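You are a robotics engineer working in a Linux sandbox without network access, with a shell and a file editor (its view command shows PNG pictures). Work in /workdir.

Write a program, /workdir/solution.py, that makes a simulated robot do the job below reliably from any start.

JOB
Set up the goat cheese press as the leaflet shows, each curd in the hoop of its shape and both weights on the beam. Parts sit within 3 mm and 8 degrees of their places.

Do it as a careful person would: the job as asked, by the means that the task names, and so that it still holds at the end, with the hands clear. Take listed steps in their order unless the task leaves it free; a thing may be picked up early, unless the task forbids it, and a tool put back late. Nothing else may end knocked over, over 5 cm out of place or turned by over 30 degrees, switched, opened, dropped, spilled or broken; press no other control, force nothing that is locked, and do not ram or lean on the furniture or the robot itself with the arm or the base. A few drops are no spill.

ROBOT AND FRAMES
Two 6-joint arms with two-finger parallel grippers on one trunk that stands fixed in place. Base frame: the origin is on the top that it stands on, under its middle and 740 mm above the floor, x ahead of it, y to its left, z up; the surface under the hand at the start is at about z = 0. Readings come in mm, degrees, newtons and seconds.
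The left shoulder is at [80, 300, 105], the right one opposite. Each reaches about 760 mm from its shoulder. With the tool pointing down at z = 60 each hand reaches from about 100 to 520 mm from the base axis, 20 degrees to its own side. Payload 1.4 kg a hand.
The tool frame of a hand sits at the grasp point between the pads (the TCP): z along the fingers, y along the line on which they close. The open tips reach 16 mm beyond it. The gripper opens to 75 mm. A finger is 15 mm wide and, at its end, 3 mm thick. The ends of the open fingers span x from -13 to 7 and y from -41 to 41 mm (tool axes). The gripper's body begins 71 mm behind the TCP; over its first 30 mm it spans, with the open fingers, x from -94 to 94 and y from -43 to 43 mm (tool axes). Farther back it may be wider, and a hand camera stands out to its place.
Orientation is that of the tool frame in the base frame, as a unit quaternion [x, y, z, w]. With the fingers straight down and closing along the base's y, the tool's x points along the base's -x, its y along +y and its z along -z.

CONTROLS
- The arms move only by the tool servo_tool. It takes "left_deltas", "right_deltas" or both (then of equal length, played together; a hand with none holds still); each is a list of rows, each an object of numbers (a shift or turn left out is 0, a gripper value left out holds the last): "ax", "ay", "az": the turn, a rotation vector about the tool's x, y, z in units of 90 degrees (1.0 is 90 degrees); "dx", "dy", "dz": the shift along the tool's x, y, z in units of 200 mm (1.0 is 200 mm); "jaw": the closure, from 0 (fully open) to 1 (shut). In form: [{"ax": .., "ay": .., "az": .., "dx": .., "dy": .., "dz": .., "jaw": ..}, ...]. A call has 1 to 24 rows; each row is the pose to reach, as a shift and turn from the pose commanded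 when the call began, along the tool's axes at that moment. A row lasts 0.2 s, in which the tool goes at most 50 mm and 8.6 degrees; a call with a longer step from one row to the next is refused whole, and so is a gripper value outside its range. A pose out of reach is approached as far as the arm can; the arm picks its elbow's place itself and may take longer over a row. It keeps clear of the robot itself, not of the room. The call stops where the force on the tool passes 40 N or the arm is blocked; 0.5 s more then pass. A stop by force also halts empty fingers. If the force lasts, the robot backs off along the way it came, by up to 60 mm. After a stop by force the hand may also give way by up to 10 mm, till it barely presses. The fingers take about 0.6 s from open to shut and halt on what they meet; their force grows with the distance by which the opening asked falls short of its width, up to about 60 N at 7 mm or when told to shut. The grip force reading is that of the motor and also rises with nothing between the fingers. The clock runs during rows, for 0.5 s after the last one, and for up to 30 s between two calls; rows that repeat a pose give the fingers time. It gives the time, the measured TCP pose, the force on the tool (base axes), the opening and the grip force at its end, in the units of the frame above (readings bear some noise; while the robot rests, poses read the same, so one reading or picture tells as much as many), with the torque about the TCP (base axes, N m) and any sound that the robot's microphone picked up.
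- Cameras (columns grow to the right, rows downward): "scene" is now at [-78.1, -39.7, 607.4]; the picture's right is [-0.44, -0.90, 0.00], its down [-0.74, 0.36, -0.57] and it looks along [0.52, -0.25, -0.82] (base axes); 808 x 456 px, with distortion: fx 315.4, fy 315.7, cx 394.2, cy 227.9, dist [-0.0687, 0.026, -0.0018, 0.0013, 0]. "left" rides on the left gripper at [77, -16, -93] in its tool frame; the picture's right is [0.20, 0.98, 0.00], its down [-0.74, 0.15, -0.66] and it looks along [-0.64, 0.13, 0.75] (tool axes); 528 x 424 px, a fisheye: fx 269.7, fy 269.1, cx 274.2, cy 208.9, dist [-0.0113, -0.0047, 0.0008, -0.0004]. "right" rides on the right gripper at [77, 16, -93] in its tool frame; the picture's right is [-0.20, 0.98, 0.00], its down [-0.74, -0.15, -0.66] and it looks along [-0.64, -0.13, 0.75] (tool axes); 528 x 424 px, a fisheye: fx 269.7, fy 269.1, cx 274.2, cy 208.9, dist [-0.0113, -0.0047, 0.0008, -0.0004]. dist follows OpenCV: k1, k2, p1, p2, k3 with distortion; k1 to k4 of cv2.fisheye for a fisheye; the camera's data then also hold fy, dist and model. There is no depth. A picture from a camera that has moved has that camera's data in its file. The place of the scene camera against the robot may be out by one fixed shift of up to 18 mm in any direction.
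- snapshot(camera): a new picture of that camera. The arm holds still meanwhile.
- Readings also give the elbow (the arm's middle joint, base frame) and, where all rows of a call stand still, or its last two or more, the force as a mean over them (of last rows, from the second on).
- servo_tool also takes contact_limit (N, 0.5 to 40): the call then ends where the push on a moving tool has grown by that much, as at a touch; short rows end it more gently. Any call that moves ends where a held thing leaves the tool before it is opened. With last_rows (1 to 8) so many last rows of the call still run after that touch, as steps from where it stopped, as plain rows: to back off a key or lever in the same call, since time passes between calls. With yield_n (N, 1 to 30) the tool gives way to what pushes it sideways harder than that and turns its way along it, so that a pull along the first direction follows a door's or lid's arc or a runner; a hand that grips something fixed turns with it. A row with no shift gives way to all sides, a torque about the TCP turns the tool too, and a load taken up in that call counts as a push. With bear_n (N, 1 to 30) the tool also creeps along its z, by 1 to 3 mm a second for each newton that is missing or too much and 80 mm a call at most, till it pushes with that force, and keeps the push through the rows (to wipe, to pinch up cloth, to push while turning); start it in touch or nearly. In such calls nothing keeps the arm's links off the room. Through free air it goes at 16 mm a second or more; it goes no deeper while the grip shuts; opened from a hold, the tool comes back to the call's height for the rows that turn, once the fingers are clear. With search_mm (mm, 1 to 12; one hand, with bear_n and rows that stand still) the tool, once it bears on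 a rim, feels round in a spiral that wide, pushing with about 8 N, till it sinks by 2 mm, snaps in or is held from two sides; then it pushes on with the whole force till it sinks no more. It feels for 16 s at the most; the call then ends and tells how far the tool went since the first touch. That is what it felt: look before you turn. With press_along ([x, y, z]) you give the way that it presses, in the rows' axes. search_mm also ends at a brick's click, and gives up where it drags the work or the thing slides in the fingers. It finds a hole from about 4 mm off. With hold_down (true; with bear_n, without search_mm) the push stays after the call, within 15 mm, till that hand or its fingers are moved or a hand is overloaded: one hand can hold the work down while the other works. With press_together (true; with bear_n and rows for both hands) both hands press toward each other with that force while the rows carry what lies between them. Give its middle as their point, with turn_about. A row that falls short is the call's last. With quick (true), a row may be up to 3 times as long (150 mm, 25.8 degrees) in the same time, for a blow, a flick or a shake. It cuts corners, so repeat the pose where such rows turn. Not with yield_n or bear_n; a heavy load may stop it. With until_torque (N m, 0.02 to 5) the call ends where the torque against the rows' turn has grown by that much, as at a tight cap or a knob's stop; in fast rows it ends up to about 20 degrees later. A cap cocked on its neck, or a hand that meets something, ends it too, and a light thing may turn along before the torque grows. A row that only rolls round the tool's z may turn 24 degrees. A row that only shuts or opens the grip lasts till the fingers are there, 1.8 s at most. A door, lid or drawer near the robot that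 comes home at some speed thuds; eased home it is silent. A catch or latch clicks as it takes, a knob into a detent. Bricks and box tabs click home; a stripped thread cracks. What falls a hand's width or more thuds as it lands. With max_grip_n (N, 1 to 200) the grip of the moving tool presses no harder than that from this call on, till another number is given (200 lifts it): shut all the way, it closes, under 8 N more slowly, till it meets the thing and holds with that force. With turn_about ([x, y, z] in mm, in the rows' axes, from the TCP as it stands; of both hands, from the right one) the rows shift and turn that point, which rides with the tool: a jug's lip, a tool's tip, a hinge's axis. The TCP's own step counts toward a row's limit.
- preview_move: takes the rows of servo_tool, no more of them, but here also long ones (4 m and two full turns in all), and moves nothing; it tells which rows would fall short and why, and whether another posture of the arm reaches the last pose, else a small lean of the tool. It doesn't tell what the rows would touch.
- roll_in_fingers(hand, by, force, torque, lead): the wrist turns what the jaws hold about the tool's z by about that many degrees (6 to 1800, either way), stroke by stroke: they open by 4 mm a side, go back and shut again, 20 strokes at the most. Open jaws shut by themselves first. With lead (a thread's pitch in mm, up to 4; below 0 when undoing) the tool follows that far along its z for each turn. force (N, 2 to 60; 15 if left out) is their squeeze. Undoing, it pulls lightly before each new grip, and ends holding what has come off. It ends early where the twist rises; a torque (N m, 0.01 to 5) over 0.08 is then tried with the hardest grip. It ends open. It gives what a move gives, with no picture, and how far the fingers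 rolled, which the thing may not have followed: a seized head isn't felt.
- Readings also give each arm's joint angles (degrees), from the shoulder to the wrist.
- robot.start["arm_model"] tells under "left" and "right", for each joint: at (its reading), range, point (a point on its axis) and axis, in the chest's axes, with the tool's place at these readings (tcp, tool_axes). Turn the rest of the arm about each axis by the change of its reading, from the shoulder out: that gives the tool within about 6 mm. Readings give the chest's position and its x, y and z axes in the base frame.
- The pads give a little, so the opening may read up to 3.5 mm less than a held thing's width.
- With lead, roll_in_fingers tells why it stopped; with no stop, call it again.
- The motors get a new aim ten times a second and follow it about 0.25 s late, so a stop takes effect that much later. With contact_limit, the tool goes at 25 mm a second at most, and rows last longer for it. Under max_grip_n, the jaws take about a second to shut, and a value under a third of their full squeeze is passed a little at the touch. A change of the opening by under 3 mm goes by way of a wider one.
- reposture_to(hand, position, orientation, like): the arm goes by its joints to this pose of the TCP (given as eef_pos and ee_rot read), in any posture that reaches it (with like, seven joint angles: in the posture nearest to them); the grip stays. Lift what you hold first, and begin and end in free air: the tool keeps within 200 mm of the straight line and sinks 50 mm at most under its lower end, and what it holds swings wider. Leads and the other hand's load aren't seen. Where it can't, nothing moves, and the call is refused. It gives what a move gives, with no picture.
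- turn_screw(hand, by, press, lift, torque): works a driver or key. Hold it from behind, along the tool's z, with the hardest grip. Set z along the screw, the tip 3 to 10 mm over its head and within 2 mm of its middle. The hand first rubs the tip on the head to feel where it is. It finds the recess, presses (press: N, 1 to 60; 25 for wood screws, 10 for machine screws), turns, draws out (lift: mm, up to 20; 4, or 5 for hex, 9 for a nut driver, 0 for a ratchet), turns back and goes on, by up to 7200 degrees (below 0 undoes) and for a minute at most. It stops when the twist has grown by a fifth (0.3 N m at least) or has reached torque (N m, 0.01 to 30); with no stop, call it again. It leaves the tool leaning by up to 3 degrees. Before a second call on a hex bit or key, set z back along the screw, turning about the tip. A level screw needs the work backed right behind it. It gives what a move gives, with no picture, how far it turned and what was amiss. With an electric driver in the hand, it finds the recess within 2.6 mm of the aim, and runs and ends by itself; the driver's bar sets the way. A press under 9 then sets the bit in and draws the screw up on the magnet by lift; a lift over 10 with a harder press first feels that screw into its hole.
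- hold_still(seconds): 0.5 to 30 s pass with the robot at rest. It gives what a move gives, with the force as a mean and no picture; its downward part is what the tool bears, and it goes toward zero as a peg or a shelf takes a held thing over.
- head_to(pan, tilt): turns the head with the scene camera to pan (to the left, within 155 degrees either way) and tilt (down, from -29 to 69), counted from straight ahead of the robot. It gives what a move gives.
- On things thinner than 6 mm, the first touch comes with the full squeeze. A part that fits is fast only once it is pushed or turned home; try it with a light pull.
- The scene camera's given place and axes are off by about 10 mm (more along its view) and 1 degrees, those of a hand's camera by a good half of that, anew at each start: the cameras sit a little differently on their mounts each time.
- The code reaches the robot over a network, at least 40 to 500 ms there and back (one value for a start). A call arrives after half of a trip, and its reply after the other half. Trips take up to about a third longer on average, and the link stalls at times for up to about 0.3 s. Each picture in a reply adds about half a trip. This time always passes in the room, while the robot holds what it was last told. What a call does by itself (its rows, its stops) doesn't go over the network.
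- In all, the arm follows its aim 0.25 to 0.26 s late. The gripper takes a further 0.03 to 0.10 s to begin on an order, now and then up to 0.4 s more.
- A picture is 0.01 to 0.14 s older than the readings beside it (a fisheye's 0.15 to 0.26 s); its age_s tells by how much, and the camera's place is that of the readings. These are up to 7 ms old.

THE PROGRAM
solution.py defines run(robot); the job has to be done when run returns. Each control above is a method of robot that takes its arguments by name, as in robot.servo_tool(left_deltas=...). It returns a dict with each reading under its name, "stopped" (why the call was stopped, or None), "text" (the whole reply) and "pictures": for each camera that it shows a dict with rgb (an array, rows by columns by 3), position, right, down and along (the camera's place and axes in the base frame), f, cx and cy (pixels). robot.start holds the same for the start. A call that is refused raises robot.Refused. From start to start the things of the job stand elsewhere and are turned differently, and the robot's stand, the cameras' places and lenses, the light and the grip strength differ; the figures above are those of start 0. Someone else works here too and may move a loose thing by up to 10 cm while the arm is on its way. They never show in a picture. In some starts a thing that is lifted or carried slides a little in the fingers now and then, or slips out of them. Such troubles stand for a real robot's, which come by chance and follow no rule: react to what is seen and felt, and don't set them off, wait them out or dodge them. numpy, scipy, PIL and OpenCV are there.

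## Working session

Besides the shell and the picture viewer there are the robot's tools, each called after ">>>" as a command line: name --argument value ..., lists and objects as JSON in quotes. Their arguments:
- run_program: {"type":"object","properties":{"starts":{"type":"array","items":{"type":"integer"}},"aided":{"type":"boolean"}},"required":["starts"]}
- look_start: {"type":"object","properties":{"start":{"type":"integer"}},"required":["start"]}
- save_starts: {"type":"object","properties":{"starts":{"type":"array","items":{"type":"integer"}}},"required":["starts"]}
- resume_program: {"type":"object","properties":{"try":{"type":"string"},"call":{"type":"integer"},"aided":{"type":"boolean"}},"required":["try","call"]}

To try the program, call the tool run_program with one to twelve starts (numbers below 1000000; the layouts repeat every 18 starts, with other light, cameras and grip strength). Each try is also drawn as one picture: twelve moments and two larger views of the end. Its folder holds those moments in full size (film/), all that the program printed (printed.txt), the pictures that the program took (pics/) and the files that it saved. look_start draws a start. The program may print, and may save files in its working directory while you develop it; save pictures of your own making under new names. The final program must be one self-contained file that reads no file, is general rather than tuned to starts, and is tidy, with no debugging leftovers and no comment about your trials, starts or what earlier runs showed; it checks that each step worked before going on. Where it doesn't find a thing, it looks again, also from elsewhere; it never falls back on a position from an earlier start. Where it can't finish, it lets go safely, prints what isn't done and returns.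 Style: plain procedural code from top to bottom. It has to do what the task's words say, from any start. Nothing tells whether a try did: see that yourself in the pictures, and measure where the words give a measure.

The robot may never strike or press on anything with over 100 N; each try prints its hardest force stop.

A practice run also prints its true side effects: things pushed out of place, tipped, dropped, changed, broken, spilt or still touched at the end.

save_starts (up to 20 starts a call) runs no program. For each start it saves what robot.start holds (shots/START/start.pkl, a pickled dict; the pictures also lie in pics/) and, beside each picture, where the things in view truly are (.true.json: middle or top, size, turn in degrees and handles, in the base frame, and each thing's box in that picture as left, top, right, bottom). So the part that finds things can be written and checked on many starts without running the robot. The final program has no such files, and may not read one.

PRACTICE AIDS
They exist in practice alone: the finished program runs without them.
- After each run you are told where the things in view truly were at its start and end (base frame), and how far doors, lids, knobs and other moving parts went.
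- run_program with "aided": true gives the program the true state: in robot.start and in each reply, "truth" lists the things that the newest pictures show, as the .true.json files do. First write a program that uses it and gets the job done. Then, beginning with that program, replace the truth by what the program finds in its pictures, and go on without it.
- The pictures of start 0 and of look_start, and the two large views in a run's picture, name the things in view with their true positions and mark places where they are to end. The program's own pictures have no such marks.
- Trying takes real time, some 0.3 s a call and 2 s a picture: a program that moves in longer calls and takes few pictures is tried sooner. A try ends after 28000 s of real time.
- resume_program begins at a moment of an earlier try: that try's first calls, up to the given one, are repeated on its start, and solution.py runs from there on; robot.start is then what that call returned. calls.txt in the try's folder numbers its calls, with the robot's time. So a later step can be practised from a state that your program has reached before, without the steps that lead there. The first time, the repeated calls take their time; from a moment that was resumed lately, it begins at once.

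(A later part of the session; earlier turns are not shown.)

```bash
cd /workdir/dev; sed -n 1,330p p4_job.py
```

```text
from p3_plan import *


# ---------------------------------------------------------------- moving and looking

def read_pose(reply, hand='right'):
    return pose(Rotation.from_quat(reply[hand + '_ee_rot']).as_matrix(), reply[hand + '_eef_pos'])


def note_reading(W, reading):
    """Takes in a new reading. The play in the joints is forgotten as the arm moves."""
    moved = step_of(inverse(W['reading']) @ reading)
    keep = np.exp(-np.linalg.norm(moved[:3]) / 60 - np.linalg.norm(moved[3:]) / (15 * DEG) - 0.05)
    W['cov'][PLAY, :] *= keep
    W['cov'][:, PLAY] *= keep
    W.update(shaken(W, PLAY, PLAY_SPREAD * (1 + 2 * W['load']) * np.sqrt(1 - keep ** 2)),
             play=W['play'] * keep, reading=reading)


def row_to(start, goal):
    step = step_of(inverse(start) @ goal) / np.repeat([200, 90 * DEG], 3)
    return dict(zip(('dx', 'dy', 'dz', 'ax', 'ay', 'az'), step.tolist()))


def servo(W, rows, **options):
    """One call of the right arm. Gives why it was stopped, if it was."""
    try:
        reply = W['robot'].servo_tool(right_deltas=rows, **options)
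    except W['robot'].Refused as refusal:
        return str(refusal)
    note_reading(W, read_pose(reply))
    W['opening'], W['force'] = reply['right_opening'], np.array(reply['right_force'])
    return reply['stopped']


def set_jaws(W, opening, squeeze=200):
    return servo(W, [{'jaw': float(np.clip(1 - opening / 75, 0, 1))}] * 2, max_grip_n=squeeze)


def drive(W, tools, paces, **options):
    """Moves through true tool poses from the present one on, at so many mm a row. Gives why it was stopped."""
    q = joints_to_read(W, tools)[0]
    q[0] = joints_for(W['arm'], W['reading'])[0]
    readings = forward(W['arm'], q)[0]
    steps = step_of(inverse(readings[:-1]) @ readings[1:])
    lengths = np.maximum(np.linalg.norm(steps[:, :3], axis=1), np.linalg.norm(steps[:, 3:], axis=1) * 5.5 / DEG)
    gone = np.cumsum(lengths) - lengths / 2
    paces = np.minimum(np.broadcast_to(paces, len(q))[1:], 7 + 0.7 * np.minimum(gone, lengths.sum() - gone))
    times = np.r_[0, np.cumsum(lengths / paces + 1e-6)]
    ticks = np.linspace(0, times[-1], int(np.ceil(times[-1])) + 1)[1:]
    goals = forward(W['arm'], np.stack([np.interp(np.r_[ticks, ticks[-1]], times, joint) for joint in q.T], -1))[0]
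    start = readings[0]
    for some in np.array_split(goals, (len(goals) - 1) // 24 + 1):
        stopped, start = servo(W, [row_to(start, goal) for goal in some], **options), some[-1]
        if stopped or np.linalg.norm((W['reading'] - start)[:3, 3]) > 20:
            return stopped or 'fell short'
    return None


def glide(W, goal, pace=10, **options):
    """Moves in a straight line, leaning only where the arm's reach asks for it."""
    start = tool_pose(W)
    step = step_of(inverse(start) @ goal)
    shares = np.linspace(0, 1, int(np.linalg.norm(step[:3]) / 6) + 2)
    return drive(W, leaned_to_reach(W, start @ nudge(shares[:, None] * step), 0.9 * DEG)[0], pace, **options)


def miss(W, goal):
    """How far the tool is from a pose, in mm at a finger's length."""
    step = step_of(inverse(goal) @ tool_pose(W))
    return max(np.linalg.norm(step[:3]), np.linalg.norm(step[3:]) * 60)


def settle(W, goal, within=0.6):
    """Glides to a pose and makes up for what the soft joints leave of the way, more gently once they overshoot."""
    gain, last = 1.0, np.zeros(6)
    for _ in range(4):
        if miss(W, goal) < within:
            break
        step = step_of(inverse(tool_pose(W)) @ goal)
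        gain *= 0.6 if step[:3] @ last[:3] < -0.3 * last[:3] @ last[:3] else 1
        stopped, last = glide(W, tool_pose(W) @ nudge(gain * step)), step
        if stopped:
            return stopped
    return None


def travel(W, goal):
    """Goes to a pose by a free way. Gives what kept it from that, if anything."""
    for _ in range(2):
        tools = plan_way(W, goal, W['opening'])
        if tools is None:
            return 'no free way'
        gaps = clearance(W, tools, W['opening'], load=load_points(W))
        ways = unit(np.diff(tools[:, :3, 3], axis=0))
        bends = np.r_[0, np.linalg.norm(np.diff(ways, axis=0), axis=1), 0]
        bends = np.convolve(np.minimum(bends, 1), [0.3, 0.7, 1, 0.7, 0.3])[2:-2]
        paces = np.clip(gaps * 1.1, 12, 26) if W['held'] else np.clip(gaps * 1.6, 12, 34)
        stopped = drive(W, tools, paces / (1 + 1.5 * np.minimum(bends, 1)))
        if stopped != 'fell short':
            break
    return stopped


def take_view(W):
    view = view_of(W['robot'].snapshot(camera='right')['pictures']['right'])
    note_reading(W, view['given'] @ inverse(W['given mount']))
    return view


def check_tray_ends(W, view):
    """Only its rings tell the tray's ends apart, so each picture adds its vote on which way round it lies."""
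    both = [match_part(with_part(W, 'tray', W['poses']['tray'] @ upright(0, 0, 0, yaw), LEANING / 20), view, 'tray')
            for yaw in (0, np.pi)]
    if None not in both:
        W['tray votes'] += both[0]['support'] - both[1]['support']
        if W['tray votes'] < 0:
            W.update({**both[1]['state'], 'tray votes': -W['tray votes']})


def seek_parts(W, view):
    """Seeks missing parts, first where they were and then all over the picture. Gives those that it finds."""
    wanted = [name for name in NAMES if not is_known(W, name)]
    old = W['poses']
    for name in set(wanted) & set(old) - W['dropped']:
        match = match_part(with_part(W, name, old[name], spread([3, 3, 0.5], [0.5, 0.5, 3])), view, name)
        if convincing(match) and match['support'] > SURE_FIT and match['share'] > 0.4:
            W.update(match['state'])
    for _ in range(2):
        left = [name for name in wanted if not is_known(W, name)]
        W.update(find_parts(W, view, left) if left else {})
        if not any(is_known(W, name) for name in left):
            break
    found = {name for name in wanted if is_known(W, name)}
    if 'tray' in found:
        W['tray votes'] = 0.0
    if 'base' in found and 'base' in old:
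        shift = nearest_alike('base', W['poses']['base'], old['base']) @ inverse(old['base'])
        for name in W['seated']:
            W.update(with_part(W, name, shift @ old[name], spread([2, 2, 0.3], [0.3, 0.3, 2])))
    for name, T in old.items() if 'board' in found else ():
        if kind_of(name) == 'curd' and name != W['held'] and T[2, 3] < 3 < floor_under(W, name, T[None, :2, 3])[0]:
            W.update(with_part(W, name, raised(T, BOARD_TOP), FREE * [0.15, 0.15, 1, 1, 1, 0.2]))
    return found


def match_anew(W, view, name, match):
    """Gives a part that didn't fit more freedom. Tells whether it is matched now."""
    if name == W['held']:
        looser = slid(W, 5, 7)
    elif name in W['seated']:
        looser = shaken(W, SLOTS[name], spread([1.5, 1.5, 2], 3))
    else:
        looser = shaken(W, SLOTS[name], spread([6, 6, 0], [0, 0, 8]))
    again = match_part(looser, view, name)
    if convincing(again) and (again['support'] > SURE_FIT or again['support'] > match['support'] + 0.15):
        W.update(again['state'])
        return True
    # Half of a held curd's edges may be too faint to show. It is enough that no other pose fits better.
    if name == W['held'] and kind_of(name) == 'curd' and again is not None:
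        match = match_part(W, view, name)
        if match is not None and match['support'] > max(0.48, again['support'] - 0.08) and match['surprise'] < 10:
            W.update(match['state'])
            return True
    return False


def look(W):
    """Takes a picture, brings all that it shows up to date and seeks the parts that are missing.

    Gives the names of the parts that were matched."""
    view = take_view(W)
    state, matches = follow_parts(W, view)
    standing = [convincing(match) for name, match in matches.items() if match and name != W['held']]
    if sum(standing) < len(standing) / 2:
        other = follow_parts(shaken(W, PLAY, spread(4, 1.2)), view)
        if sum(map(convincing, other[1].values())) > sum(map(convincing, matches.values())) + 1:
            state, matches = other
    W.update(state)
    matched = {name for name, match in matches.items() if convincing(match)}
    for name, match in matches.items():
        if name in matched or match is None or name == 'leaflet':
            continue
        steep = unit(camera_pose(W)[:3, 3] - part_pose(W, name)[:3, 3])[2] > 0.5
        if match_anew(W, view, name, match):
            matched.add(name)
        elif match['support'] < 0.5 and match['share'] > 0.55 and steep and name not in W['seated'] | {W['held']}:
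            W['missing'] = W['missing'] | {name}
    matched |= seek_parts(W, view)
    if 'tray' in matched - W['seated'] - {W['held']}:
        check_tray_ends(W, view)
    return matched


# Where the hand stands to look over the table: radius, bearing, height and its heading from straight out.
LOOKOUTS = [(300, 0, 205, 0), (290, 42, 205, 0), (210, 62, 195, -20), (200, 20, 195, 75), (200, -20, 195, -75),
            (210, -62, 195, 20), (330, -48, 205, 0), (380, -20, 205, 20), (380, 35, 205, -20), (300, 70, 205, -60),
            (300, -70, 205, 60), (180, 0, 190, 0)]


def lookout(W, place):
    radius, bearing, height, heading = place
    tools = from_polar(W, np.array([[radius, bearing * DEG, height, heading * DEG, 0, 0]]))
    return leaned_to_reach(W, tools, 5 * DEG)[0][0]


def search(W, names):
    """Looks from place to place till all the named parts are found. Tells whether they are."""
    places = LOOKOUTS
    if len(names) == 1 and names[0] in W['poses']:
        places = sorted(places, key=lambda place: np.linalg.norm(
            carry(lookout(W, place), np.array([[-60, 0, 160]]))[0, :2] - W['poses'][names[0]][:2, 3]))
    for place in places:
        if all(is_known(W, name) for name in names):
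            break
        if not travel(W, lookout(W, place)):
            look(W)
    return all(is_known(W, name) for name in names)


def start_up(robot):
    """Parks the left arm, finds how the camera sits on the right hand and raises that hand."""
    start = robot.start
    view = view_of(start['pictures']['right'])
    deviations = np.r_[CAL_SPREAD, PLAY_SPREAD, np.zeros(6 * len(NAMES))]
    W = dict(robot=robot, arm=read_arm(start), reading=read_pose(start), opening=start['right_opening'],
             cal=CAL_MEAN, play=np.zeros(6), cov=np.diag(deviations ** 2), load=0.0,
             poses={}, missing=set(), dropped=set(), seated=set(), failed=[], held=None)
    W['tray votes'] = 0.0
    W['given mount'] = inverse(W['reading']) @ view['given']
    W['mount'], support = fit_mount(W, view)

    left = read_pose(start, 'left')
    step = step_of(inverse(left) @ hand_pose(np.array([340, 320, 240]), 0.0, 25 * DEG))
    count = int(max(np.linalg.norm(step[:3]) / 25, np.linalg.norm(step[3:]) / (5 * DEG))) + 1
    robot.servo_tool(left_deltas=[row_to(np.eye(4), nudge(step * (i + 1) / count)) for i in range(count)])

    here = polar(W, tool_pose(W))
    glide(W, lookout(W, (here[0], here[1] / DEG, 205, here[3] / DEG)), 20)
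    mount, other = fit_mount(W, take_view(W))
    W['mount'] = mount if other > support else W['mount']
    return W


# ---------------------------------------------------------------- the seats

PLATE_TOP, HOOP_FOOT, HOOP_HEIGHT, CURD_HEIGHT, FOLLOWER_HEIGHT = 15.0, 7.0, 50.0, 30.0, 40.0
STACK = {'plate': 0.0, 'hoop': HOOP_FOOT, 'curd': PLATE_TOP, 'follower': PLATE_TOP + CURD_HEIGHT}
BEAM_FOOT = SLAB_TOP + TRAY_FLOOR + STACK['follower'] + FOLLOWER_HEIGHT


def nearest_alike(name, goal, T):
    """Of the poses that look like goal, the one that is turned least from T."""
    period = MODELS[name]['symmetry']
    twist = yaw_of(T) - yaw_of(goal)
    return goal @ upright(0, 0, 0, twist - wrap(twist, period) if period else twist)


def level(T):
    return upright(*T[:3, 3], yaw_of(T))


def seat_of(W, name):
    """The pose in which a part belongs: in the part that holds it, as near its place on the base as that allows."""
    kind, base = kind_of(name), level(W['poses']['base'])
    tray = base @ upright(0, 0, SLAB_TOP, 0 if base[1, 0] < 0 else np.pi)
    if kind == 'tray':
        return tray
    if kind == 'beam':
        return base @ upright(0, 0, BEAM_FOOT)
    if kind == 'weight':
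        along = PEG_PLACE * (1 if name.startswith('first') else -1)
        peg, place = (T @ upright(along * np.sign(T[1, 0]), 0, 16) for T in (level(W['poses']['beam']), base))
        return upright(*(peg[:2, 3] + np.clip((place - peg)[:2, 3] / 2, -0.5, 0.5)), peg[2, 3])
    shape, period = name.split()[0], MODELS[name]['symmetry']
    ring = upright(RING_PLACES[shape], 0, TRAY_FLOOR + STACK[kind])
    place = nearest_alike('base', tray, W['poses']['tray']) @ ring
    if kind == 'plate':
        holder = W['poses']['tray'] @ ring
    else:
        holder = W['poses'][shape + (' plate' if kind == 'hoop' else ' hoop')]
    off = (place[:2, 3] - holder[:2, 3]) / 2
    off *= min(1, (0.4 if kind == 'plate' else 0.7) / (np.linalg.norm(off) + 1e-9))
    twist = wrap(yaw_of(holder) - yaw_of(place), period) if period else 0
    return upright(*(holder[:2, 3] + off), place[2, 3], yaw_of(place) + twist)


def seat_error(W, name):
    """How far a part is from its seat: sideways and in height (mm), in tilt and in turn (degrees)."""
    T, seat, period = part_pose(W, name), seat_of(W, name), MODELS[name]['symmetry']
    return np.array([np.linalg.norm(T[:2, 3] - seat[:2, 3]), T[2, 3] - seat[2, 3], tilt_of(T) / DEG,
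                     wrap(yaw_of(T) - yaw_of(seat), period) / DEG if period else 0])


def is_seated(W, name):
    limits = {'plate': (2.2, 2.2, 3.5, 6.5), 'curd': (3.2, 3.5, 7, 8), 'weight': (2.2, 2.2, 3, 6.5)}
    return (np.abs(seat_error(W, name)) < limits.get(kind_of(name), (2.8, 2.2, 3, 6.5))).all()


def letting_go_pose(W, name, in_hand):
    """The seat, with two allowances.

    The tray settles toward the rim by which it hangs. The fingertips round a curd stay over the hoop's rim."""
    seat, tips = seat_of(W, name), carry(inverse(in_hand), FINGERTIPS)
    if name == 'tray':
        return seat @ upright(0, -0.7 * np.sign(tips[0, 1]), 0)
    if kind_of(name) == 'curd':
        return raised(seat, HOOP_FOOT + HOOP_HEIGHT + 3 - STACK['curd'] - tips[:, 2].min())
    return seat


def seat_goals(W, name, in_hand=None):
    """All poses in which a part may be let go over its seat."""
    in_hand = inverse(grasps_of(name)[0][4]) if in_hand is None else in_hand
    goal = letting_go_pose(W, name, in_hand)
    return turned_alike(name, goal)


def resting_goals(W, name):
    """Free places within easy reach where a part can be put down to be taken up anew."""
    here, radius = part_pose(W, name)[:2, 3], MODELS[name]['radius']
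    spots = []
    if kind_of(name) == 'curd' and is_known(W, 'board'):
        spots = carry(W['poses']['board'], np.array([(x, 0, BOARD_TOP) for x in (-80, 0, 80)]))
        gaps = gaps_to_things(W, spots + UP * 15, np.zeros(3), [name, 'board'], 9)
        spots = list(spots[(gaps > radius + 20) & (np.linalg.norm(spots[:, :2] - here, axis=1) > 40)])
    table = W['arm']['foot'] + [(r * np.cos(a), r * np.sin(a), 0)
                                for r in range(170, 440, 30) for a in np.arange(-72, 66, 6) * DEG]
    table = table[gaps_to_things(W, table + UP * 12, np.zeros(len(table)), [name], 99) > min(radius + 14, 44)]
    spots += list(table[np.argsort(np.linalg.norm(table[:, :2] - here, axis=1))][:24:3])
```

```bash
cd /workdir/dev; sed -n 330,620p p4_job.py; cat stub.py; cat dbg.py
```

```text
    spots += list(table[np.argsort(np.linalg.norm(table[:, :2] - here, axis=1))][:24:3])
    goals = np.array([upright(*spot, yaw) for spot in spots for yaw in np.arange(12) * 30 * DEG] + [W['origin']])
    skin = carry(goals, MODELS[name]['skin'][::2] + UP * 6).reshape(-1, 3)
    from_arm = np.hypot(*(skin - W['arm']['foot']).T[:2]) - 70
    gaps = np.minimum(gaps_to_things(W, skin, np.zeros(len(skin)), [name], 9), from_arm)
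    return goals[np.r_[gaps.reshape(len(goals), -1).min(1)[:-1] > 8, True]]


# ---------------------------------------------------------------- taking and setting down

def release(W, gap, floor, deviations):
    """Opens the fingers a little; the part that they held now stands by itself on a floor."""
    name = W['held']
    T = part_pose(W, name)
    W.update(with_part(W, name, upright(*T[:2, 3], floor, yaw_of(T)), deviations), held=None, load=0.0)
    set_jaws(W, W['width'] + 2 * gap)


def lose(W):
    """The part has left the fingers and has to be found again."""
    name = W['held']
    release(W, 5, 0, FREE)
    W['missing'], W['dropped'] = W['missing'] | {name}, W['dropped'] | {name}


def still_held(W):
    return W['opening'] > max(W['width'] - max(2.5, W['width'] / 4), 1)


def hover_over(W, name):
    """Brings the open fingers over a part. Gives the grasp in the part's frame and its width, or None.

    The part has to show where it is taken to be, from there or else from above."""
    gap, depth = GRIPS[kind_of(name)][2::2]
    seen = False
    for _ in range(4):
        W['origin'] = planned = W['poses'][name]
        chosen = choose_grasp(W, name, seat_goals(W, name), depth) or choose_grasp(W, name, resting_goals(W, name), 0)
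        if chosen is None:
            return None
        if abs(W['opening'] - min(chosen[1] + 2 * gap, 75)) > 2:
            set_jaws(W, chosen[1] + 2 * gap)
        stopped = travel(W, backed_off(planned @ chosen[0], HOVER))
        if stopped:
            W['failed'].append(planned @ chosen[0])
        seen |= name in look(W)
        if not is_known(W, name):
            return None
        if not seen and not stopped:
            seen = look_down_on(W, name)
            if not seen:
                return None
            continue
        moved = step_of(inverse(planned) @ W['poses'][name])
        if MODELS[name]['symmetry'] == 0:
            W['poses'][name], moved[5] = W['poses'][name] @ upright(0, 0, 0, -moved[5]), 0
        if not stopped and np.linalg.norm(moved[:3]) < 9 and np.linalg.norm(moved[3:]) < 6 * DEG:
            return chosen
    return None


def close_on(W, name, grasp, width):
    """Goes down round a part and shuts the fingers. Tells whether they hold it as planned.

    A plate is held by its boss: the fingers close in part above its flange and then come down on it."""
    squeeze, above = GRIPS[kind_of(name)][1], 3 * (kind_of(name) == 'plate')
    settle(W, backed_off(W['poses'][name] @ grasp, HOVER), 2.5)
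    planned = W['poses'][name] @ grasp
    if glide(W, backed_off(planned, 3 + above), contact_limit=18):
        return False
    look(W)
    goal = W['poses'][name] @ grasp
    if not is_known(W, name) or miss(W, goal) > 12 + above:
        return False
    if settle(W, lifted(goal, above), 0.7) or miss(W, lifted(goal, above)) > 3:
        return False
    if above:
        set_jaws(W, width + 4)
        glide(W, goal)
    in_hand = inverse(tool_pose(W)) @ W['poses'][name]
    opening = W['opening']
    set_jaws(W, 0, squeeze)
    if not max(width - 5, 1) < W['opening'] < width + 3:
        set_jaws(W, opening)
        W.update(shaken(W, SLOTS[name], spread([3, 3, 0], [0, 0, 6])))
        return False
    in_hand[1, 3] = inverse(grasp)[1, 3]
    W.update(with_part(W, name, in_hand, spread(0.3, [0.5, 0.5, 2])), held=name, load=MODELS[name]['mass'],
             width=W['opening'])
    W.update(slid(W, 1.2, 2))
    return True


def pick_up(W, name):
    """Takes a part and lifts it a little. Tells whether it is in the hand."""
    chosen = hover_over(W, name)
    if chosen is None:
        return False
    if not close_on(W, name, *chosen):
        W['failed'].append(W['poses'][name] @ chosen[0])
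        withdraw(W)
        return False
    W['dropped'] = W['dropped'] - {name}
    on_press = part_pose(W, name)[2, 3] > SLAB_TOP - 3
    glide(W, lifted(tool_pose(W), GRIPS[kind_of(name)][4] + 8) if on_press else backed_off(tool_pose(W), 14))
    look(W)
    return True


def tool_for(W, goal):
    """The tool pose that gives the held part a pose, leaned a little where that is out of reach."""
    in_hand = W['poses'][W['held']]
    axis = goal[:3, 0] if W['held'] == 'beam' else None
    return leaned_to_reach(W, (goal @ inverse(in_hand))[None], 1.0 * DEG, in_hand[:3, 3], axis)[0][0]


def over_seat(W, name, planned, height):
    return raised(nearest_alike(name, letting_go_pose(W, name, W['poses'][name]), planned), height)


def line_up(W, name, planned, height):
    """Looks and corrects till the held part hangs right over its seat. Tells whether both were seen so."""
    W.update(slid(W, 1, 2))
    seen = set()
    for turns_left in range(5, -1, -1):
        seen |= look(W)
        near_enough = 1.2 - 0.12 * turns_left
        goal = over_seat(W, name, planned, height)
        off = part_pose(W, name)[:3, 3] - goal[:3, 3]
        aside, away = np.hypot(*off[:2]), miss(W, tool_for(W, goal))
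        if (aside < near_enough and away < 2.5 * near_enough) or not turns_left:
            break
        if not still_held(W) or away > 45 or clearance(W, tool_for(W, goal)[None], W['opening'])[0] < -3:
            return False
        if aside > 5:
            settle(W, tool_for(W, raised(goal, max(off[2], 7))), 2)
        settle(W, tool_for(W, goal), 0.4)
    return aside < 2 and away < 5 and name in seen and bool(seen & (W['seated'] | {'base'}))


def let_down(W, name, planned, top, bottom):
    """Lowers the held part between two heights over its seat. Gives why it was stopped, if it was."""
    heights = np.linspace(top, bottom, max(int((top - bottom) / 4), 1) + 1)
    return drive(W, np.array([tool_for(W, over_seat(W, name, planned, h)) for h in heights]), 5, contact_limit=18)


def set_in_seat(W, name):
    """Carries the held part to its seat, lowers it and lets go. Tells whether it came to that.

    A part whose seat leaves it much play is lined up once more just before it gets there."""
    gap, depth = GRIPS[kind_of(name)][3:]
    goals = seat_goals(W, name, W['poses'][name])
    scores = ease_of_setting(W, name, goals @ inverse(W['poses'][name]), depth, W['width'])
    planned = goals[scores.argmax()]
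    if scores.max() < 0:
        return False
    arrived = not travel(W, tool_for(W, raised(planned, depth + 10)))
    for _ in range(3 * arrived):
        if not line_up(W, name, planned, depth + 3):
            break
        if kind_of(name) in ('curd', 'follower', 'beam'):
            let_down(W, name, planned, depth + 3, -1)
        elif not let_down(W, name, planned, depth + 3, 3.5):
            line_up(W, name, planned, 3.5)
            let_down(W, name, planned, 3.5, -1)
        W.update(shaken(W, PLAY, spread(1.5, 0.5)))
        look(W)
        if not still_held(W):
            break
        if part_pose(W, name)[2, 3] - over_seat(W, name, planned, 0)[2, 3] < 2.4:
            release(W, gap, seat_of(W, name)[2, 3], spread([1.2, 1.2, 0.3], [0.4, 0.4, 2]))
            return True
        glide(W, tool_for(W, over_seat(W, name, planned, depth + 8)))
    if still_held(W):
        W['failed'].append(planned @ inverse(W['poses'][name]))
    return False


def set_aside(W, name):
    """Puts the held part down on a free place, or where it is if there is no way to one."""
    goals = resting_goals(W, name)
    scores = ease_of_setting(W, name, goals @ inverse(W['poses'][name]), 8, W['width'])
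    scores -= np.linalg.norm(goals[:, :2, 3] - W['arm']['foot'][:2], axis=1) / 60
    for goal in goals[np.argsort(-scores)[:12:2]]:
        if not still_held(W) or not travel(W, tool_for(W, raised(goal, 16))):
            break
    else:
        goal = level(part_pose(W, name))
        goal[2, 3] = ground_height(W, goal[None, :2, 3])[0]
    look(W)
    if still_held(W):
        glide(W, tool_for(W, raised(goal, -0.5)), 5, contact_limit=18)
        release(W, GRIPS[kind_of(name)][2], goal[2, 3], FREE * [0.04, 0.04, 1, 1, 1, 0.2])


def withdraw(W):
    """Draws the open fingers back from a part."""
    tool = tool_pose(W)
    ways = [np.array([move(tool, height) for height in (10, 20, 30, 42)]) for move in (backed_off, lifted)]
    goal = max(ways, key=lambda way: clearance(W, leaned_to_reach(W, way)[0], W['opening'])[1:].min())[-1]
    if glide(W, goal, 12):
        glide(W, goal, 8)


def look_down_on(W, name, nearest=165):
    """Takes a picture from over a part. Tells whether the part is matched in it."""
    travel(W, viewpoint(W, carry(W['poses'][name], UP[None] * MODELS[name]['height'])[0], nearest))
    return name in look(W)


def inspect(W, name):
    """Looks at a part that should be in its seat, if need be twice, and tells whether it is."""
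    W['seated'].add(name)
    seen = False
    for nearest in (165, 215):
        if look_down_on(W, name, nearest):
            seen = True
            if is_seated(W, name):
                return True
        W.update(shaken(W, SLOTS[name], spread([1.5, 1.5, 1.5], 2)))
    W['seated'].remove(name)
    if not seen:
        W['missing'], W['dropped'] = W['missing'] | {name}, W['dropped'] | {name}
    return False


def uncovered(W):
    """The seated parts on which no other one sits."""
    seated = [name for name in STEPS if name in W['seated']]
    if 'beam' in seated:
        return [name for name in seated if kind_of(name) in ('beam', 'weight')]
    tops = {name.split()[0]: name for name in seated if name != 'tray'}
    return list(tops.values()) or seated


def put_in_place(W, name):
    """One try at bringing a part to its seat. Gives what went wrong, if anything."""
    if not search(W, [name]):
        return 'not found'
    if not search(W, ['base']):
        return 'the base was not found'
    if is_seated(W, name) and inspect(W, name):
        return None
    if not is_known(W, name) or not pick_up(W, name):
        if is_known(W, name) and not look_down_on(W, name):
            W['missing'] = W['missing'] | {name}
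        return 'not taken up' if is_known(W, name) else 'no longer where it was seen'
    placed = still_held(W) and set_in_seat(W, name)
    if W['held'] and still_held(W):
        set_aside(W, name)
    slipped = W['held'] is not None
    if slipped:
        lose(W)
    withdraw(W)
    if placed and inspect(W, name):
        return None
    look(W)
    if not slipped:
        return 'not right in its seat' if placed else 'put down to be taken anew'
    if np.linalg.norm((W['poses'][name] - W['poses']['base'])[:2, 3]) < 200:
        for other in uncovered(W):
            inspect(W, other)
    return 'slipped out of the fingers'


STEPS = (['tray'] + [f'{shape} {kind}' for kind in STACK for shape in ('square', 'round', 'oval')]
         + ['beam', 'first weight', 'second weight'])
TRIES = 7


def run(robot):
    W = start_up(robot)
    search(W, NAMES)
    tried, left = [], STEPS
    while left and tried.count(left[0]) < TRIES:
        tried.append(left[0])
        trouble = put_in_place(W, left[0])
        if trouble:
            print(f'{left[0]}: {trouble}')
        elif len(left) == 1:
            for name in uncovered(W):
                if not is_seated(W, name):
                    inspect(W, name)
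        left = [name for name in STEPS if name not in W['seated']]
    travel(W, lookout(W, LOOKOUTS[1]))
    if left:
        print('Not done:', ', '.join(left))
import os; os.environ['OMP_NUM_THREADS']='1'; os.environ['OPENBLAS_NUM_THREADS']='1'
import sys; sys.path.insert(0,'/workdir/dev')
import dbg
def run(robot):
    dbg.G['cheat']=False
    dbg.guarded(dbg.J.run,robot)
"""dev wrapper: logs calls, pickles states and pictures"""
import os,time,pickle,traceback,functools
import p4_job as J
from p4_job import *
from t_see import short,err,TN
LOG=open('dbg.txt','w',buffering=1); G=dict(all={},n=0,pic=0,truth={},t0=time.time(),t=0)
def say(*a): print(*a,file=LOG)
def f(a,d=1): return '['+' '.join(f'{x:.{d}f}' for x in np.ravel(a))+']'
def dump(W): return {k:v for k,v in W.items() if k!='robot'}
class Proxy:
    def __init__(s,r): s.r=r; s.start=r.start; s.Refused=r.Refused
    def __getattr__(s,k):
        def call(**kw):
            out=getattr(s.r,k)(**kw); G['n']+=1; G['t']=out.get('t',G['t'])
            if out.get('truth'): G['truth']=out['truth']; G['all'].update({t['name']:t for t in out['truth']})
            if k=='snapshot': G['last']=out['pictures'].get('right')
            elif 'right_deltas' in kw:
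                rows=kw['right_deltas']; r=rows[-1]; o={a:b for a,b in kw.items() if a!='right_deltas'}
                say(f"  #{G['n']} t{G['t']:.0f} {len(rows)}r {np.linalg.norm([r.get(a,0)*200 for a in('dx','dy','dz')]):.1f}mm",r.get('jaw',''),o or '','->',f(out['right_eef_pos']),'F',f(out['right_force']),'op',out['right_opening'],out['right_gripper_force'],'STOP '+str(out['stopped'])[:150] if out['stopped'] else '',*[l[:260].replace('right hand out of reach, approached as far as the arm can','REACH') for l in out['text'].split('\n') if any(w in l.lower() for w in('sound','short','heard','thud','click'))])
            return out
        return call
def wrap_(name,after=None):
    fn=getattr(J,name)
    @functools.wraps(fn)
    def g(W,*a,**k):
        if after is None: say(f"{name} {a[0] if a and isinstance(a[0],str) else ''} (call {G['n']}, real {time.time()-G['t0']:.0f}s)")
        if name=='put_in_place': pickle.dump(dump(W),open(f"state_{G['n']}.pkl",'wb'))
        pre=pickle.dumps(dump(W)) if name=='look' else None
        out=fn(W,*a,**k)
        if after: after(W,out,pre,a)
        else: say(f"{name} -> {out}")
        return out
    setattr(J,name,g)
_fp=J.follow_parts
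def fp(W,view):
    out=_fp(W,view); G['ms']=out[1]; return out
J.follow_parts=fp
def after_look(W,out,pre,a):
    G['pic']+=1; pickle.dump(dict(pre=pickle.loads(pre),post=dump(W),pic=G['last'],truth=G['truth'],args=a),open(f"look_{G['pic']:03d}.pkl",'wb'))
    s=' '.join(f"{short(n)}{'' if convincing(m) else '+' if n in out else '!'}{m['support']*100:.0f}/{m['surprise']:.0f}" for n,m in G['ms'].items() if m)
    new=[short(n) for n in out if n not in G['ms']]
    say(f" L{G['pic']} {s}",'new '+','.join(new) if new else '','MISSING '+str(W['missing']) if W['missing'] else '','play',f(W['play'][:3]),f"tool {f(tool_pose(W)[:3,3])}")
    n=G.get('name')
    if n and is_known(W,n) and is_known(W,'base') and (W['held'] or n in W['seated']):
        T=part_pose(W,n); S=J.seat_of(W,n); s=f"    {short(n)} vs seat {f(T[:3,3]-S[:3,3])} {f(J.seat_error(W,n)[2:])}"
        if W['held']: s+=f" inhand {f(W['poses'][n][:3,3])} {f(turn_of(W['poses'][n][:3,:3]@G['R0'].T)/DEG) if 'R0' in G else ''}"; G.setdefault('R0',W['poses'][n][:3,:3])
        e,b=err(W,n,G['truth']) if G['truth'] else None,err(W,'base',G['truth']) if G['truth'] else None
        if e is not None: t=min([t for t in G['truth'] if t['name']==TN[n]],key=lambda t:np.linalg.norm(T[:2,3]-t['centre'][:2])); s+=f" | truth z {t['foot_top_z']} tilt {t['tilt']} err {f(e-(b if b is not None else 0))}"
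        say(s)
    if not W['held']: G.pop('R0',None)
wrap_('look',after_look)
for n in ('put_in_place','pick_up','set_in_seat','set_aside','lose','travel','close_on','line_up','inspect'): wrap_(n)
_pp=J.put_in_place
def pp(W,name):
    G['name']=name; out=_pp(W,name); out and print('FAILED TRY',name,f"call {G['n']}"); return out
J.put_in_place=pp
def true_error(W,n):
    tr={}
    for t in G['all'].values(): tr.setdefault(t['name'],[]).append(t)
    T=part_pose(W,n); t=min([t for t in G['truth'] if t['name']==TN[n]] or tr[TN[n]],key=lambda t:np.linalg.norm(T[:2,3]-t['centre'][:2])); b=tr[TN['base']][-1]
    B=upright(*b['centre'][:2],0,b['yaw']*DEG); k=kind_of(n); c=carry(inverse(B),np.array([t['centre']]))[0]
    u=RING_PLACES[n.split()[0]] if k in J.STACK else np.sign(c[0])*45 if k=='weight' else 0
    z=26+J.STACK[k] if k in J.STACK else {'tray':22,'beam':111,'weight':127}[k]; sy=MODELS[n]['symmetry']
    return np.array([c[0]-u,c[1],t['foot_top_z'][0]-z,t['tilt'],wrap((t['yaw']-b['yaw'])*DEG,sy)/DEG if sy else 0])
_is=J.is_seated
def is_(W,n):
    out=_is(W,n)
    if not G['truth'] or n not in W['seated']: return out
    e=true_error(W,n); ok=np.hypot(*e[:2])<3.6 and abs(e[2])<2.2 and e[3]<3
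    say(f"SEATED? {n} est {out} {f(J.seat_error(W,n))} true {ok} {f(e)}")
    return ok if G.get('cheat') else out
J.is_seated=is_
def guarded(fn,robot):
    try: fn(Proxy(robot))
    except Exception: say(traceback.format_exc()); print(traceback.format_exc()[-700:])
    print('real',round(time.time()-G['t0']),'sim',G['t'],'calls',G['n'],'looks',G['pic'])
```

```bash
cd /workdir/dev; cat t_rival.py; echo -----; cat t_beam2.py; echo ----; cat t_graze.py; echo ----; cat lk.py; cat ed.py; cat t_look.py; cat t_search.py
```

```text
from lk import *
import p4_job as J,glob,time,multiprocessing as mp
from p4_job import *
def job(a):
    d,i=a
    try: L=load(d,i)
    except Exception: return []
    W=L['post']; view=view_of(L['pic']); out=[]
    for n in W['poses']:
        if n.split()[0] not in SHAPES or not is_known(W,n) or n in W['seated'] or n==W['held']: continue
        m=match_part(W,view,n)
        if m is None or m['share']<0.3: continue
        T=W['poses'][n]; without={**W,'missing':W['missing']|{n}}; t=time.time()
        for sh in SHAPES:
            r=f'{sh} {kind_of(n)}'
            if r==n: continue
            ms=[match_part(with_part(without,r,T@upright(0,0,0,y),spread([3,3,.2],[.1,.1,7])),view,r) for y in np.arange(0,MODELS[r]['symmetry'] or .1,30*DEG)]
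            ms=[x for x in ms if x and x['surprise']<22]
            if ms:
                b=max(ms,key=lambda x:x['support']); out.append((d,i,n,r,m['support'],m['share'],m['count'],b['support'],b['share'],np.linalg.norm(m['seen_as'][:3,3]),time.time()-t))
    return out
if __name__=='__main__':
    runs=[p.split('/')[-1] for p in sorted(glob.glob('../runs/022_start*'))]
    jobs=[(d,i) for d in runs for i in list(range(1,14))+list(range(14,100,6))]
    with mp.Pool(6) as p: R=sum(p.map(job,jobs,4),[])
    pickle.dump(R,open('rival.pkl','wb')); print(len(R))
-----
from t_beam import *
from t_beam import _anew,_mp
np.set_printoptions(precision=1,suppress=True,linewidth=200)
d='022_start111'; Ls=[load(d,i) for i in range(177,186)]
for var in 'ABCD':
    J.match_anew=_anew if var=='A' else lambda W,v,n,m:(n==W['held'] or m['share']>0.3) and _anew(W,v,n,m)
    def mpart(W,v,n,w=None):
        if n=='tray' and var=='C': return None
        m=_mp(W,v,n,w)
        return None if m and var=='D' and n!='base' and n!=W['held'] and m['share']<0.25 else m
    S.match_part=mpart
    W=pickle.loads(pickle.dumps(Ls[0]['pre'])); W['robot']=R(); o=[]
    for L in Ls:
        W['robot'].pic=L['pic']; s=J.look(W); o.append((err(W,'beam',L['truth'])-err(W,'base',L['truth']))[:2])
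    print(var,*o,s)
----
from lk import *
import p4_job as J,p2_see as S,glob,re,multiprocessing as mp
from p4_job import *
_me=S.model_edges
def variant(th):
    def model_edges(model, eye):
        points, tangents, below, above, colour = np.split(model['rings'], 5, axis=1)
        facing = [(unit(eye - points) * normals).sum(1, keepdims=True) for normals in (below, above)]
        sides = [np.where(f > 0, shade(normals[:, 2:]) * colour, np.nan) for f, normals in zip(facing, (below, above))]
        graze=(np.minimum(*facing)[:,0]>0)&(unit(eye-points)[:,2]<th)
        rows = [np.hstack([points, tangents] + sides)[(np.maximum(*facing)[:, 0] > 0.06)&~graze]]
        for places, normals, heights, colour in model['walls']:
            f = ((eye[:2] - places) * normals).sum(1); g = np.roll(f, -1)
            for i in np.flatnonzero((f > 0) != (g > 0)):
                at = places[i] + (places[(i + 1) % len(f)] - places[i]) * f[i] / (f[i] - g[i])
                rest = np.r_[0, 0, 1 if f[i] > 0 else -1, [np.nan] * 3, shade(0) * np.array(colour)]
                rows.append([np.r_[at, z, rest] for z in heights])
        return np.split(np.vstack(rows), 4, axis=1)
    return model_edges
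def job(d):
    txt=open(f'../runs/{d}/dbg.txt').read(); out=[]
    for m in re.finditer(r"line_up (\w+ \w+) [^\n]*\n L(\d+) ",txt):
        L=load(d,int(m[2])); W=L['pre']; n=m[1]; v=view_of(L['pic'])
        if W['held']!=n: continue
        eye=inverse(pose_in_camera(W,n))[:3,3]; el=unit(eye-UP*MODELS[n]['height'])[2]
        if el>0.45: continue
        r=[]
        for th in (-1,.2,.3):
            S.model_edges=variant(th); a=match_part(W,v,n); b=match_part(slid(W,5,7),v,n)
            r+=[a['support'],b['support'],np.linalg.norm(b['state']['poses'][n][:3,3]-W['poses'][n][:3,3])] if a and b else [np.nan]*3
        out.append((el,d,n,m[2],np.array(r)))
    return out
if __name__=='__main__':
    runs=[p.split('/')[-1] for b in ('017','018','021','022') for p in sorted(glob.glob(f'../runs/{b}_start*'))]
    with mp.Pool(3) as p: Rs=sorted(sum(p.map(job,runs,1),[]),key=lambda r:r[0])
    np.set_printoptions(precision=2,suppress=True,linewidth=200)
    print(len(Rs))
    for r in Rs[:45]: print(round(r[0],2),*r[1:])
----
"""python3 lk.py rundir 15,16 [pre|post] [scale] : overlay sheets"""
import os; os.environ['OMP_NUM_THREADS']='1'
import sys,pickle
from t_see import *
def load(d,i):
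    L=pickle.load(open(f'../runs/{d}/look_{i:03d}.pkl','rb')); return L
if __name__=='__main__':
    d=sys.argv[1]; ims=[]
    which=sys.argv[3] if len(sys.argv)>3 else 'post'
    sc=float(sys.argv[4]) if len(sys.argv)>4 else 1.5
    for i in map(int,sys.argv[2].split(',')):
        L=load(d,i); W=L[which if which!='raw' else 'post']; view=view_of(L['pic'])
        W['reading']=view['given']@inverse(W['given mount'])
        ims.append(overlay(W,view,L['pic'],sc,names=[n for n in W['poses'] if is_known(W,n)] if which!='raw' else ['leaflet']))
    sheet(ims,2 if len(ims)>1 else 1,'a')
def sub(f,a,b,n=1):
    s=open(f).read(); assert s.count(a)>=1,(f,a); assert n==0 or s.count(a)==n,(f,a,s.count(a)); open(f,'w').write(s.replace(a,b))
def between(f,a,b,new):
    s=open(f).read(); i=s.index(a); j=s.index(b,i+1) if b else len(s); open(f,'w').write(s[:i]+new+s[j:])
"""replays J.look on stored looks: run:look ..."""
from t_plan import *
import p4_job as J
for a in sys.argv[1:]:
    d,i=a.split(':'); L=pickle.load(open(f'../runs/{d}/look_{int(i):03d}.pkl','rb')); W=L['pre']
    class R:
        def snapshot(s,camera): return {'pictures':{'right':L['pic']}}
    W['robot']=R(); t0=time.time(); m=J.look(W); n=W['held']
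    print(a,'held',n,n in m,sorted(map(short,m)),'missing',W['missing'],f'{time.time()-t0:.1f}s',{short(k):(err(W,k,L['truth'])-0).round(1).tolist() for k in ('tray',n) if k and err(W,k,L['truth']) is not None})
"""replays the opening search of stored runs"""
from t_plan import *
import p4_job as J
for d in sorted(glob.glob(sys.argv[1])):
    txt=open(d+'/dbg.txt').read(); n=txt[:txt.index('put_in_place')].count(' L'); W=None; when={}; truth={}
    for i in range(1,n+1):
        L=pickle.load(open(f'{d}/look_{i:03d}.pkl','rb')); W=W or L['pre']; W.setdefault('failed',[])
        class R:
            def snapshot(s,camera): return {'pictures':{'right':L['pic']}}
        W['robot']=R(); J.look(W); truth.update({(t['name'],tuple(t['centre'])):t for t in L['truth']})
        for k in NAMES:
            if is_known(W,k): when.setdefault(k,i)
        if all(is_known(W,k) for k in NAMES): break
    es={k:err(W,k,list(truth.values())) for k in W['poses'] if k not in('leaflet','board')}; es={k:e for k,e in es.items() if e is not None}
    A=np.array([[[1,0,-W['poses'][k][1,3]],[0,1,W['poses'][k][0,3]]] for k in es]).reshape(-1,3); b=np.array([e[:2] for e in es.values()]).ravel(); x=np.linalg.lstsq(A,b,rcond=None)[0]; r=np.hypot(*(b-A@x).reshape(-1,2).T)
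    off=np.round(carry(inverse(W['poses']['board']),np.array([W['poses'][k][:3,3] for k in W['poses'] if 'curd' in k]).reshape(-1,3))[:,0]) if 'board' in W['poses'] else ''
    print(d[8:],f'{i}/{n} board@',when.get('board'),'unknown',[k for k in NAMES if not is_known(W,k)],'worst',short(list(es)[r.argmax()]),r.max().round(1),off,flush=True)
```

```bash
cd /workdir; ls runs/022_start103 | head -20; grep -n " L[0-9]" runs/022_start103/dbg.txt | head -16 | cut -c1-330; nproc
```

```text
calls.txt
dbg.txt
film
film.png
look_001.pkl
look_002.pkl
look_003.pkl
look_004.pkl
look_005.pkl
look_006.pkl
look_007.pkl
look_008.pkl
look_009.pkl
look_010.pkl
look_011.pkl
look_012.pkl
look_013.pkl
look_014.pkl
look_015.pkl
look_016.pkl
5: L1  new bea,sw,tra,sh,lea,sp,fw,boa  play [-0.0 -0.0 -0.0] tool [361.3 -303.8 214.5]
9: L2 tra95/1 bea99/0 sw98/0 fw98/0 lea100/1 sp100/0 new rf,rp,oh,of  play [-0.0 -0.0 -0.1] tool [275.3 -110.7 206.5]
13: L3 tra92/1 oh86/2 bea99/0 of79/5 rf100/1 fw89/2 sw98/0 rp100/0 lea100/2 sp100/0 new bas  play [-0.1 -0.0 -0.1] tool [158.9 -113.7 195.7]
17: L4 tra92/2 bas96/2 of86/8 rf100/1 sp100/0 rp100/0 lea100/2 bea100/0   play [-0.2 0.4 -0.2] tool [247.0 -230.9 195.4]
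22: L5 bea99/1 bas97/1 sh85/1 sw99/0 boa!61/1 new op,rh,sc  play [-0.1 -0.0 0.2] tool [249.0 -368.2 193.9]
26: L6 bas91/0 bea96/0 rh93/2 sc91/0 sh93/2 boa89/1 sw98/1 op100/0 new oc,rc  play [0.1 -0.1 0.3] tool [157.0 -485.7 194.4]
30: L7 bea99/3 rh87/2 sh98/1 oc91/1 rc94/1 sc96/1 boa99/1 sw98/0   play [-0.2 -0.7 -0.0] tool [285.3 -546.7 207.0]
34: L8 bea97/2 tra97/2 oc92/0 rc94/0 sw99/1 sh99/0 boa100/1 lea100/1   play [0.0 -0.3 0.0] tool [415.5 -428.4 204.0]
38: L9 tra92/1 bea100/0 of!64/5 sw99/0 fw99/0 sp100/0 lea100/1 bas100/0   play [-0.1 -0.4 -0.1] tool [371.5 -83.0 205.1]
42: L10 bas94/1 bea100/0 tra93/1 oh91/1 rf98/0 fw82/0 sh97/1 of+64/3 sw95/0 rp100/0 sp100/0 lea100/1   play [-0.2 -0.4 -0.2] tool [162.4 -18.9 205.6]
47: L11 bas89/0 rh83/1 bea98/1 oc91/1 rc91/0 boa92/0 sc92/0 sh93/1 tra84/2 op100/0 sw96/0   play [-0.2 0.3 0.4] tool [162.8 -581.9 202.0]
51: L12 bas95/0 tra94/0 bea96/0 rh94/1 oc88/1 rc89/0 sh91/2 sc89/1 boa98/1 fw91/0 sw98/1 lea99/0 sp98/0 rp100/1 op100/1   play [0.2 -0.0 0.1] tool [237.1 -299.6 189.4]
58: L13 tra91/5 rf100/0 bas97/2 oh80/2 rp100/0 sp100/0   play [0.2 -0.7 0.0] tool [416.0 -133.7 59.4]
62: L14 tra97/1 bas94/4 rp98/0 oh92/1 sp100/0 rf100/0   play [0.2 -0.6 0.1] tool [411.5 -134.4 26.7]
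67: L15 tra94/0 bas100/3 rp100/0 rf100/0 oh85/1 sp100/0   play [0.3 -1.0 -0.1] tool [411.2 -134.0 33.5]
75: L16 tra95/0 bas100/1 bea100/0   play [0.0 -0.6 0.1] tool [227.7 -294.8 63.8]
2
```

```bash
cd /workdir/dev; export OMP_NUM_THREADS=1; cat t_beam.py | head -30; time python3 t_beam2.py
```

```text
from lk import *
import p4_job as J,p2_see as S,glob,re,multiprocessing as mp
from p4_job import *
_anew,_mp=J.match_anew,S.match_part
class R:
    def snapshot(s,camera): return {'pictures':{'right':s.pic}}
def job(d):
    txt=open(f'../runs/{d}/dbg.txt').read()
    if 'line_up beam' not in txt: return None
    blk=txt[txt.index('line_up beam'):]; blk=blk[:blk.index('line_up ->')]
    ls=[int(x) for x in re.findall(r" L(\d+) ",blk)]; Ls=[load(d,i) for i in ls]; out=[]; info=''
    for var in 'ABCD':
        J.match_anew=_anew if var=='A' else lambda W,v,n,m:(n==W['held'] or m['share']>0.3) and _anew(W,v,n,m)
        def mpart(W,v,n,w=None):
            if n=='tray' and var=='C': return None
            m=_mp(W,v,n,w)
            return None if m and var=='D' and n!='base' and n!=W['held'] and m['share']<0.25 else m
        S.match_part=mpart
        W=pickle.loads(pickle.dumps(Ls[0]['pre'])); W['robot']=R()
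        if var=='A':
            v=view_of(Ls[0]['pic']); info=' '.join(f"{n[:3]} {m['share']:.2f}/{m['count']}" for n in ('base','tray') for m in [_mp(W,v,n)] if m)
        for L in Ls: W['robot'].pic=L['pic']; J.look(W)
        e,b=err(W,'beam',Ls[-1]['truth']),err(W,'base',Ls[-1]['truth'])
        out.append(np.full(4,np.nan) if e is None or b is None else e-b)
    return d,len(ls),np.array(out),info
if __name__=='__main__':
    runs=[p.split('/')[-1] for b in ('017','018','021','022') for p in sorted(glob.glob(f'../runs/{b}_start*'))]
    with mp.Pool(4) as p: Rs=[r for r in p.map(job,runs,1) if r]
    np.set_printoptions(precision=1,suppress=True,linewidth=200)
    for d,n,o,info in Rs:
A [ 0.5 -2.1] [ 0.  -1.7] [ 0.6 -2.7] [ 0.3 -3.1] [-0.1 -3.6] [ 0.6 -4. ] [ 0.8 -2.9] [ 0.7 -3.5] [ 1.1 -3.5] {'base', 'second weight', 'leaflet', 'beam', 'tray'}
B [-1.8  0.4] [-1.5  1.1] [-0.5  0. ] [-0.9  0.5] [-1.2 -0.1] [-0.6 -0.6] [-0.5  0.2] [-0.1 -0.4] [ 0.1 -0.5] {'base', 'second weight', 'leaflet', 'beam', 'tray'}
C [-0.1 -0.2] [-0.6  0.6] [-0.4 -0.4] [-0.3  0.1] [-0.8 -0.4] [-0.  -0.9] [ 0.3 -0.2] [ 0.1 -0.7] [ 0.1 -0.7] {'beam', 'second weight', 'leaflet', 'base'}
D [-0.1 -0. ] [-0.6  1.2] [-0.3  0.1] [-0.3  0.8] [-0.7  0.5] [-0.  -0.3] [0.2 0.2] [ 0.  -0.2] [ 0.1 -0.2] {'beam', 'second weight', 'base'}
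real	0m16.935s
user	0m15.581s
sys	0m0.149s
```

```bash
cd /workdir/dev; python3 - <<'E'
import glob,re
n=0;bad=[]
for d in sorted(glob.glob('../runs/0[12][1278]_start*')):
    try: txt=open(d+'/dbg.txt').read()
    except: continue
    for m in re.finditer(r"line_up beam .*?line_up -> (\w+)",txt,re.S):
        ls=re.findall(r" L\d+ (.*?)play",m[0]); n+=1
        ok=set(w for l in ls for w in re.findall(r"([a-z]+)[+]?\d+/",l))
        if 'bas' not in ok: bad.append((d,ok))
print(n,bad)
E
sed -n 30,40p t_beam.py
```

```text
57 []
    for d,n,o,info in Rs:
        if np.nanmax(np.hypot(*o[:,:2].T),initial=0)>1.3: print(d,n,info,*o[:,:2])
    A=np.array([r[2] for r in Rs]); print(np.isnan(A[:,0,0]).sum(),len(A)); np.set_printoptions(precision=2)
    print('mean',np.nanmean(A,0)); print('sd',np.nanstd(A,0)); print([r[3] for r in Rs[::4]])
```

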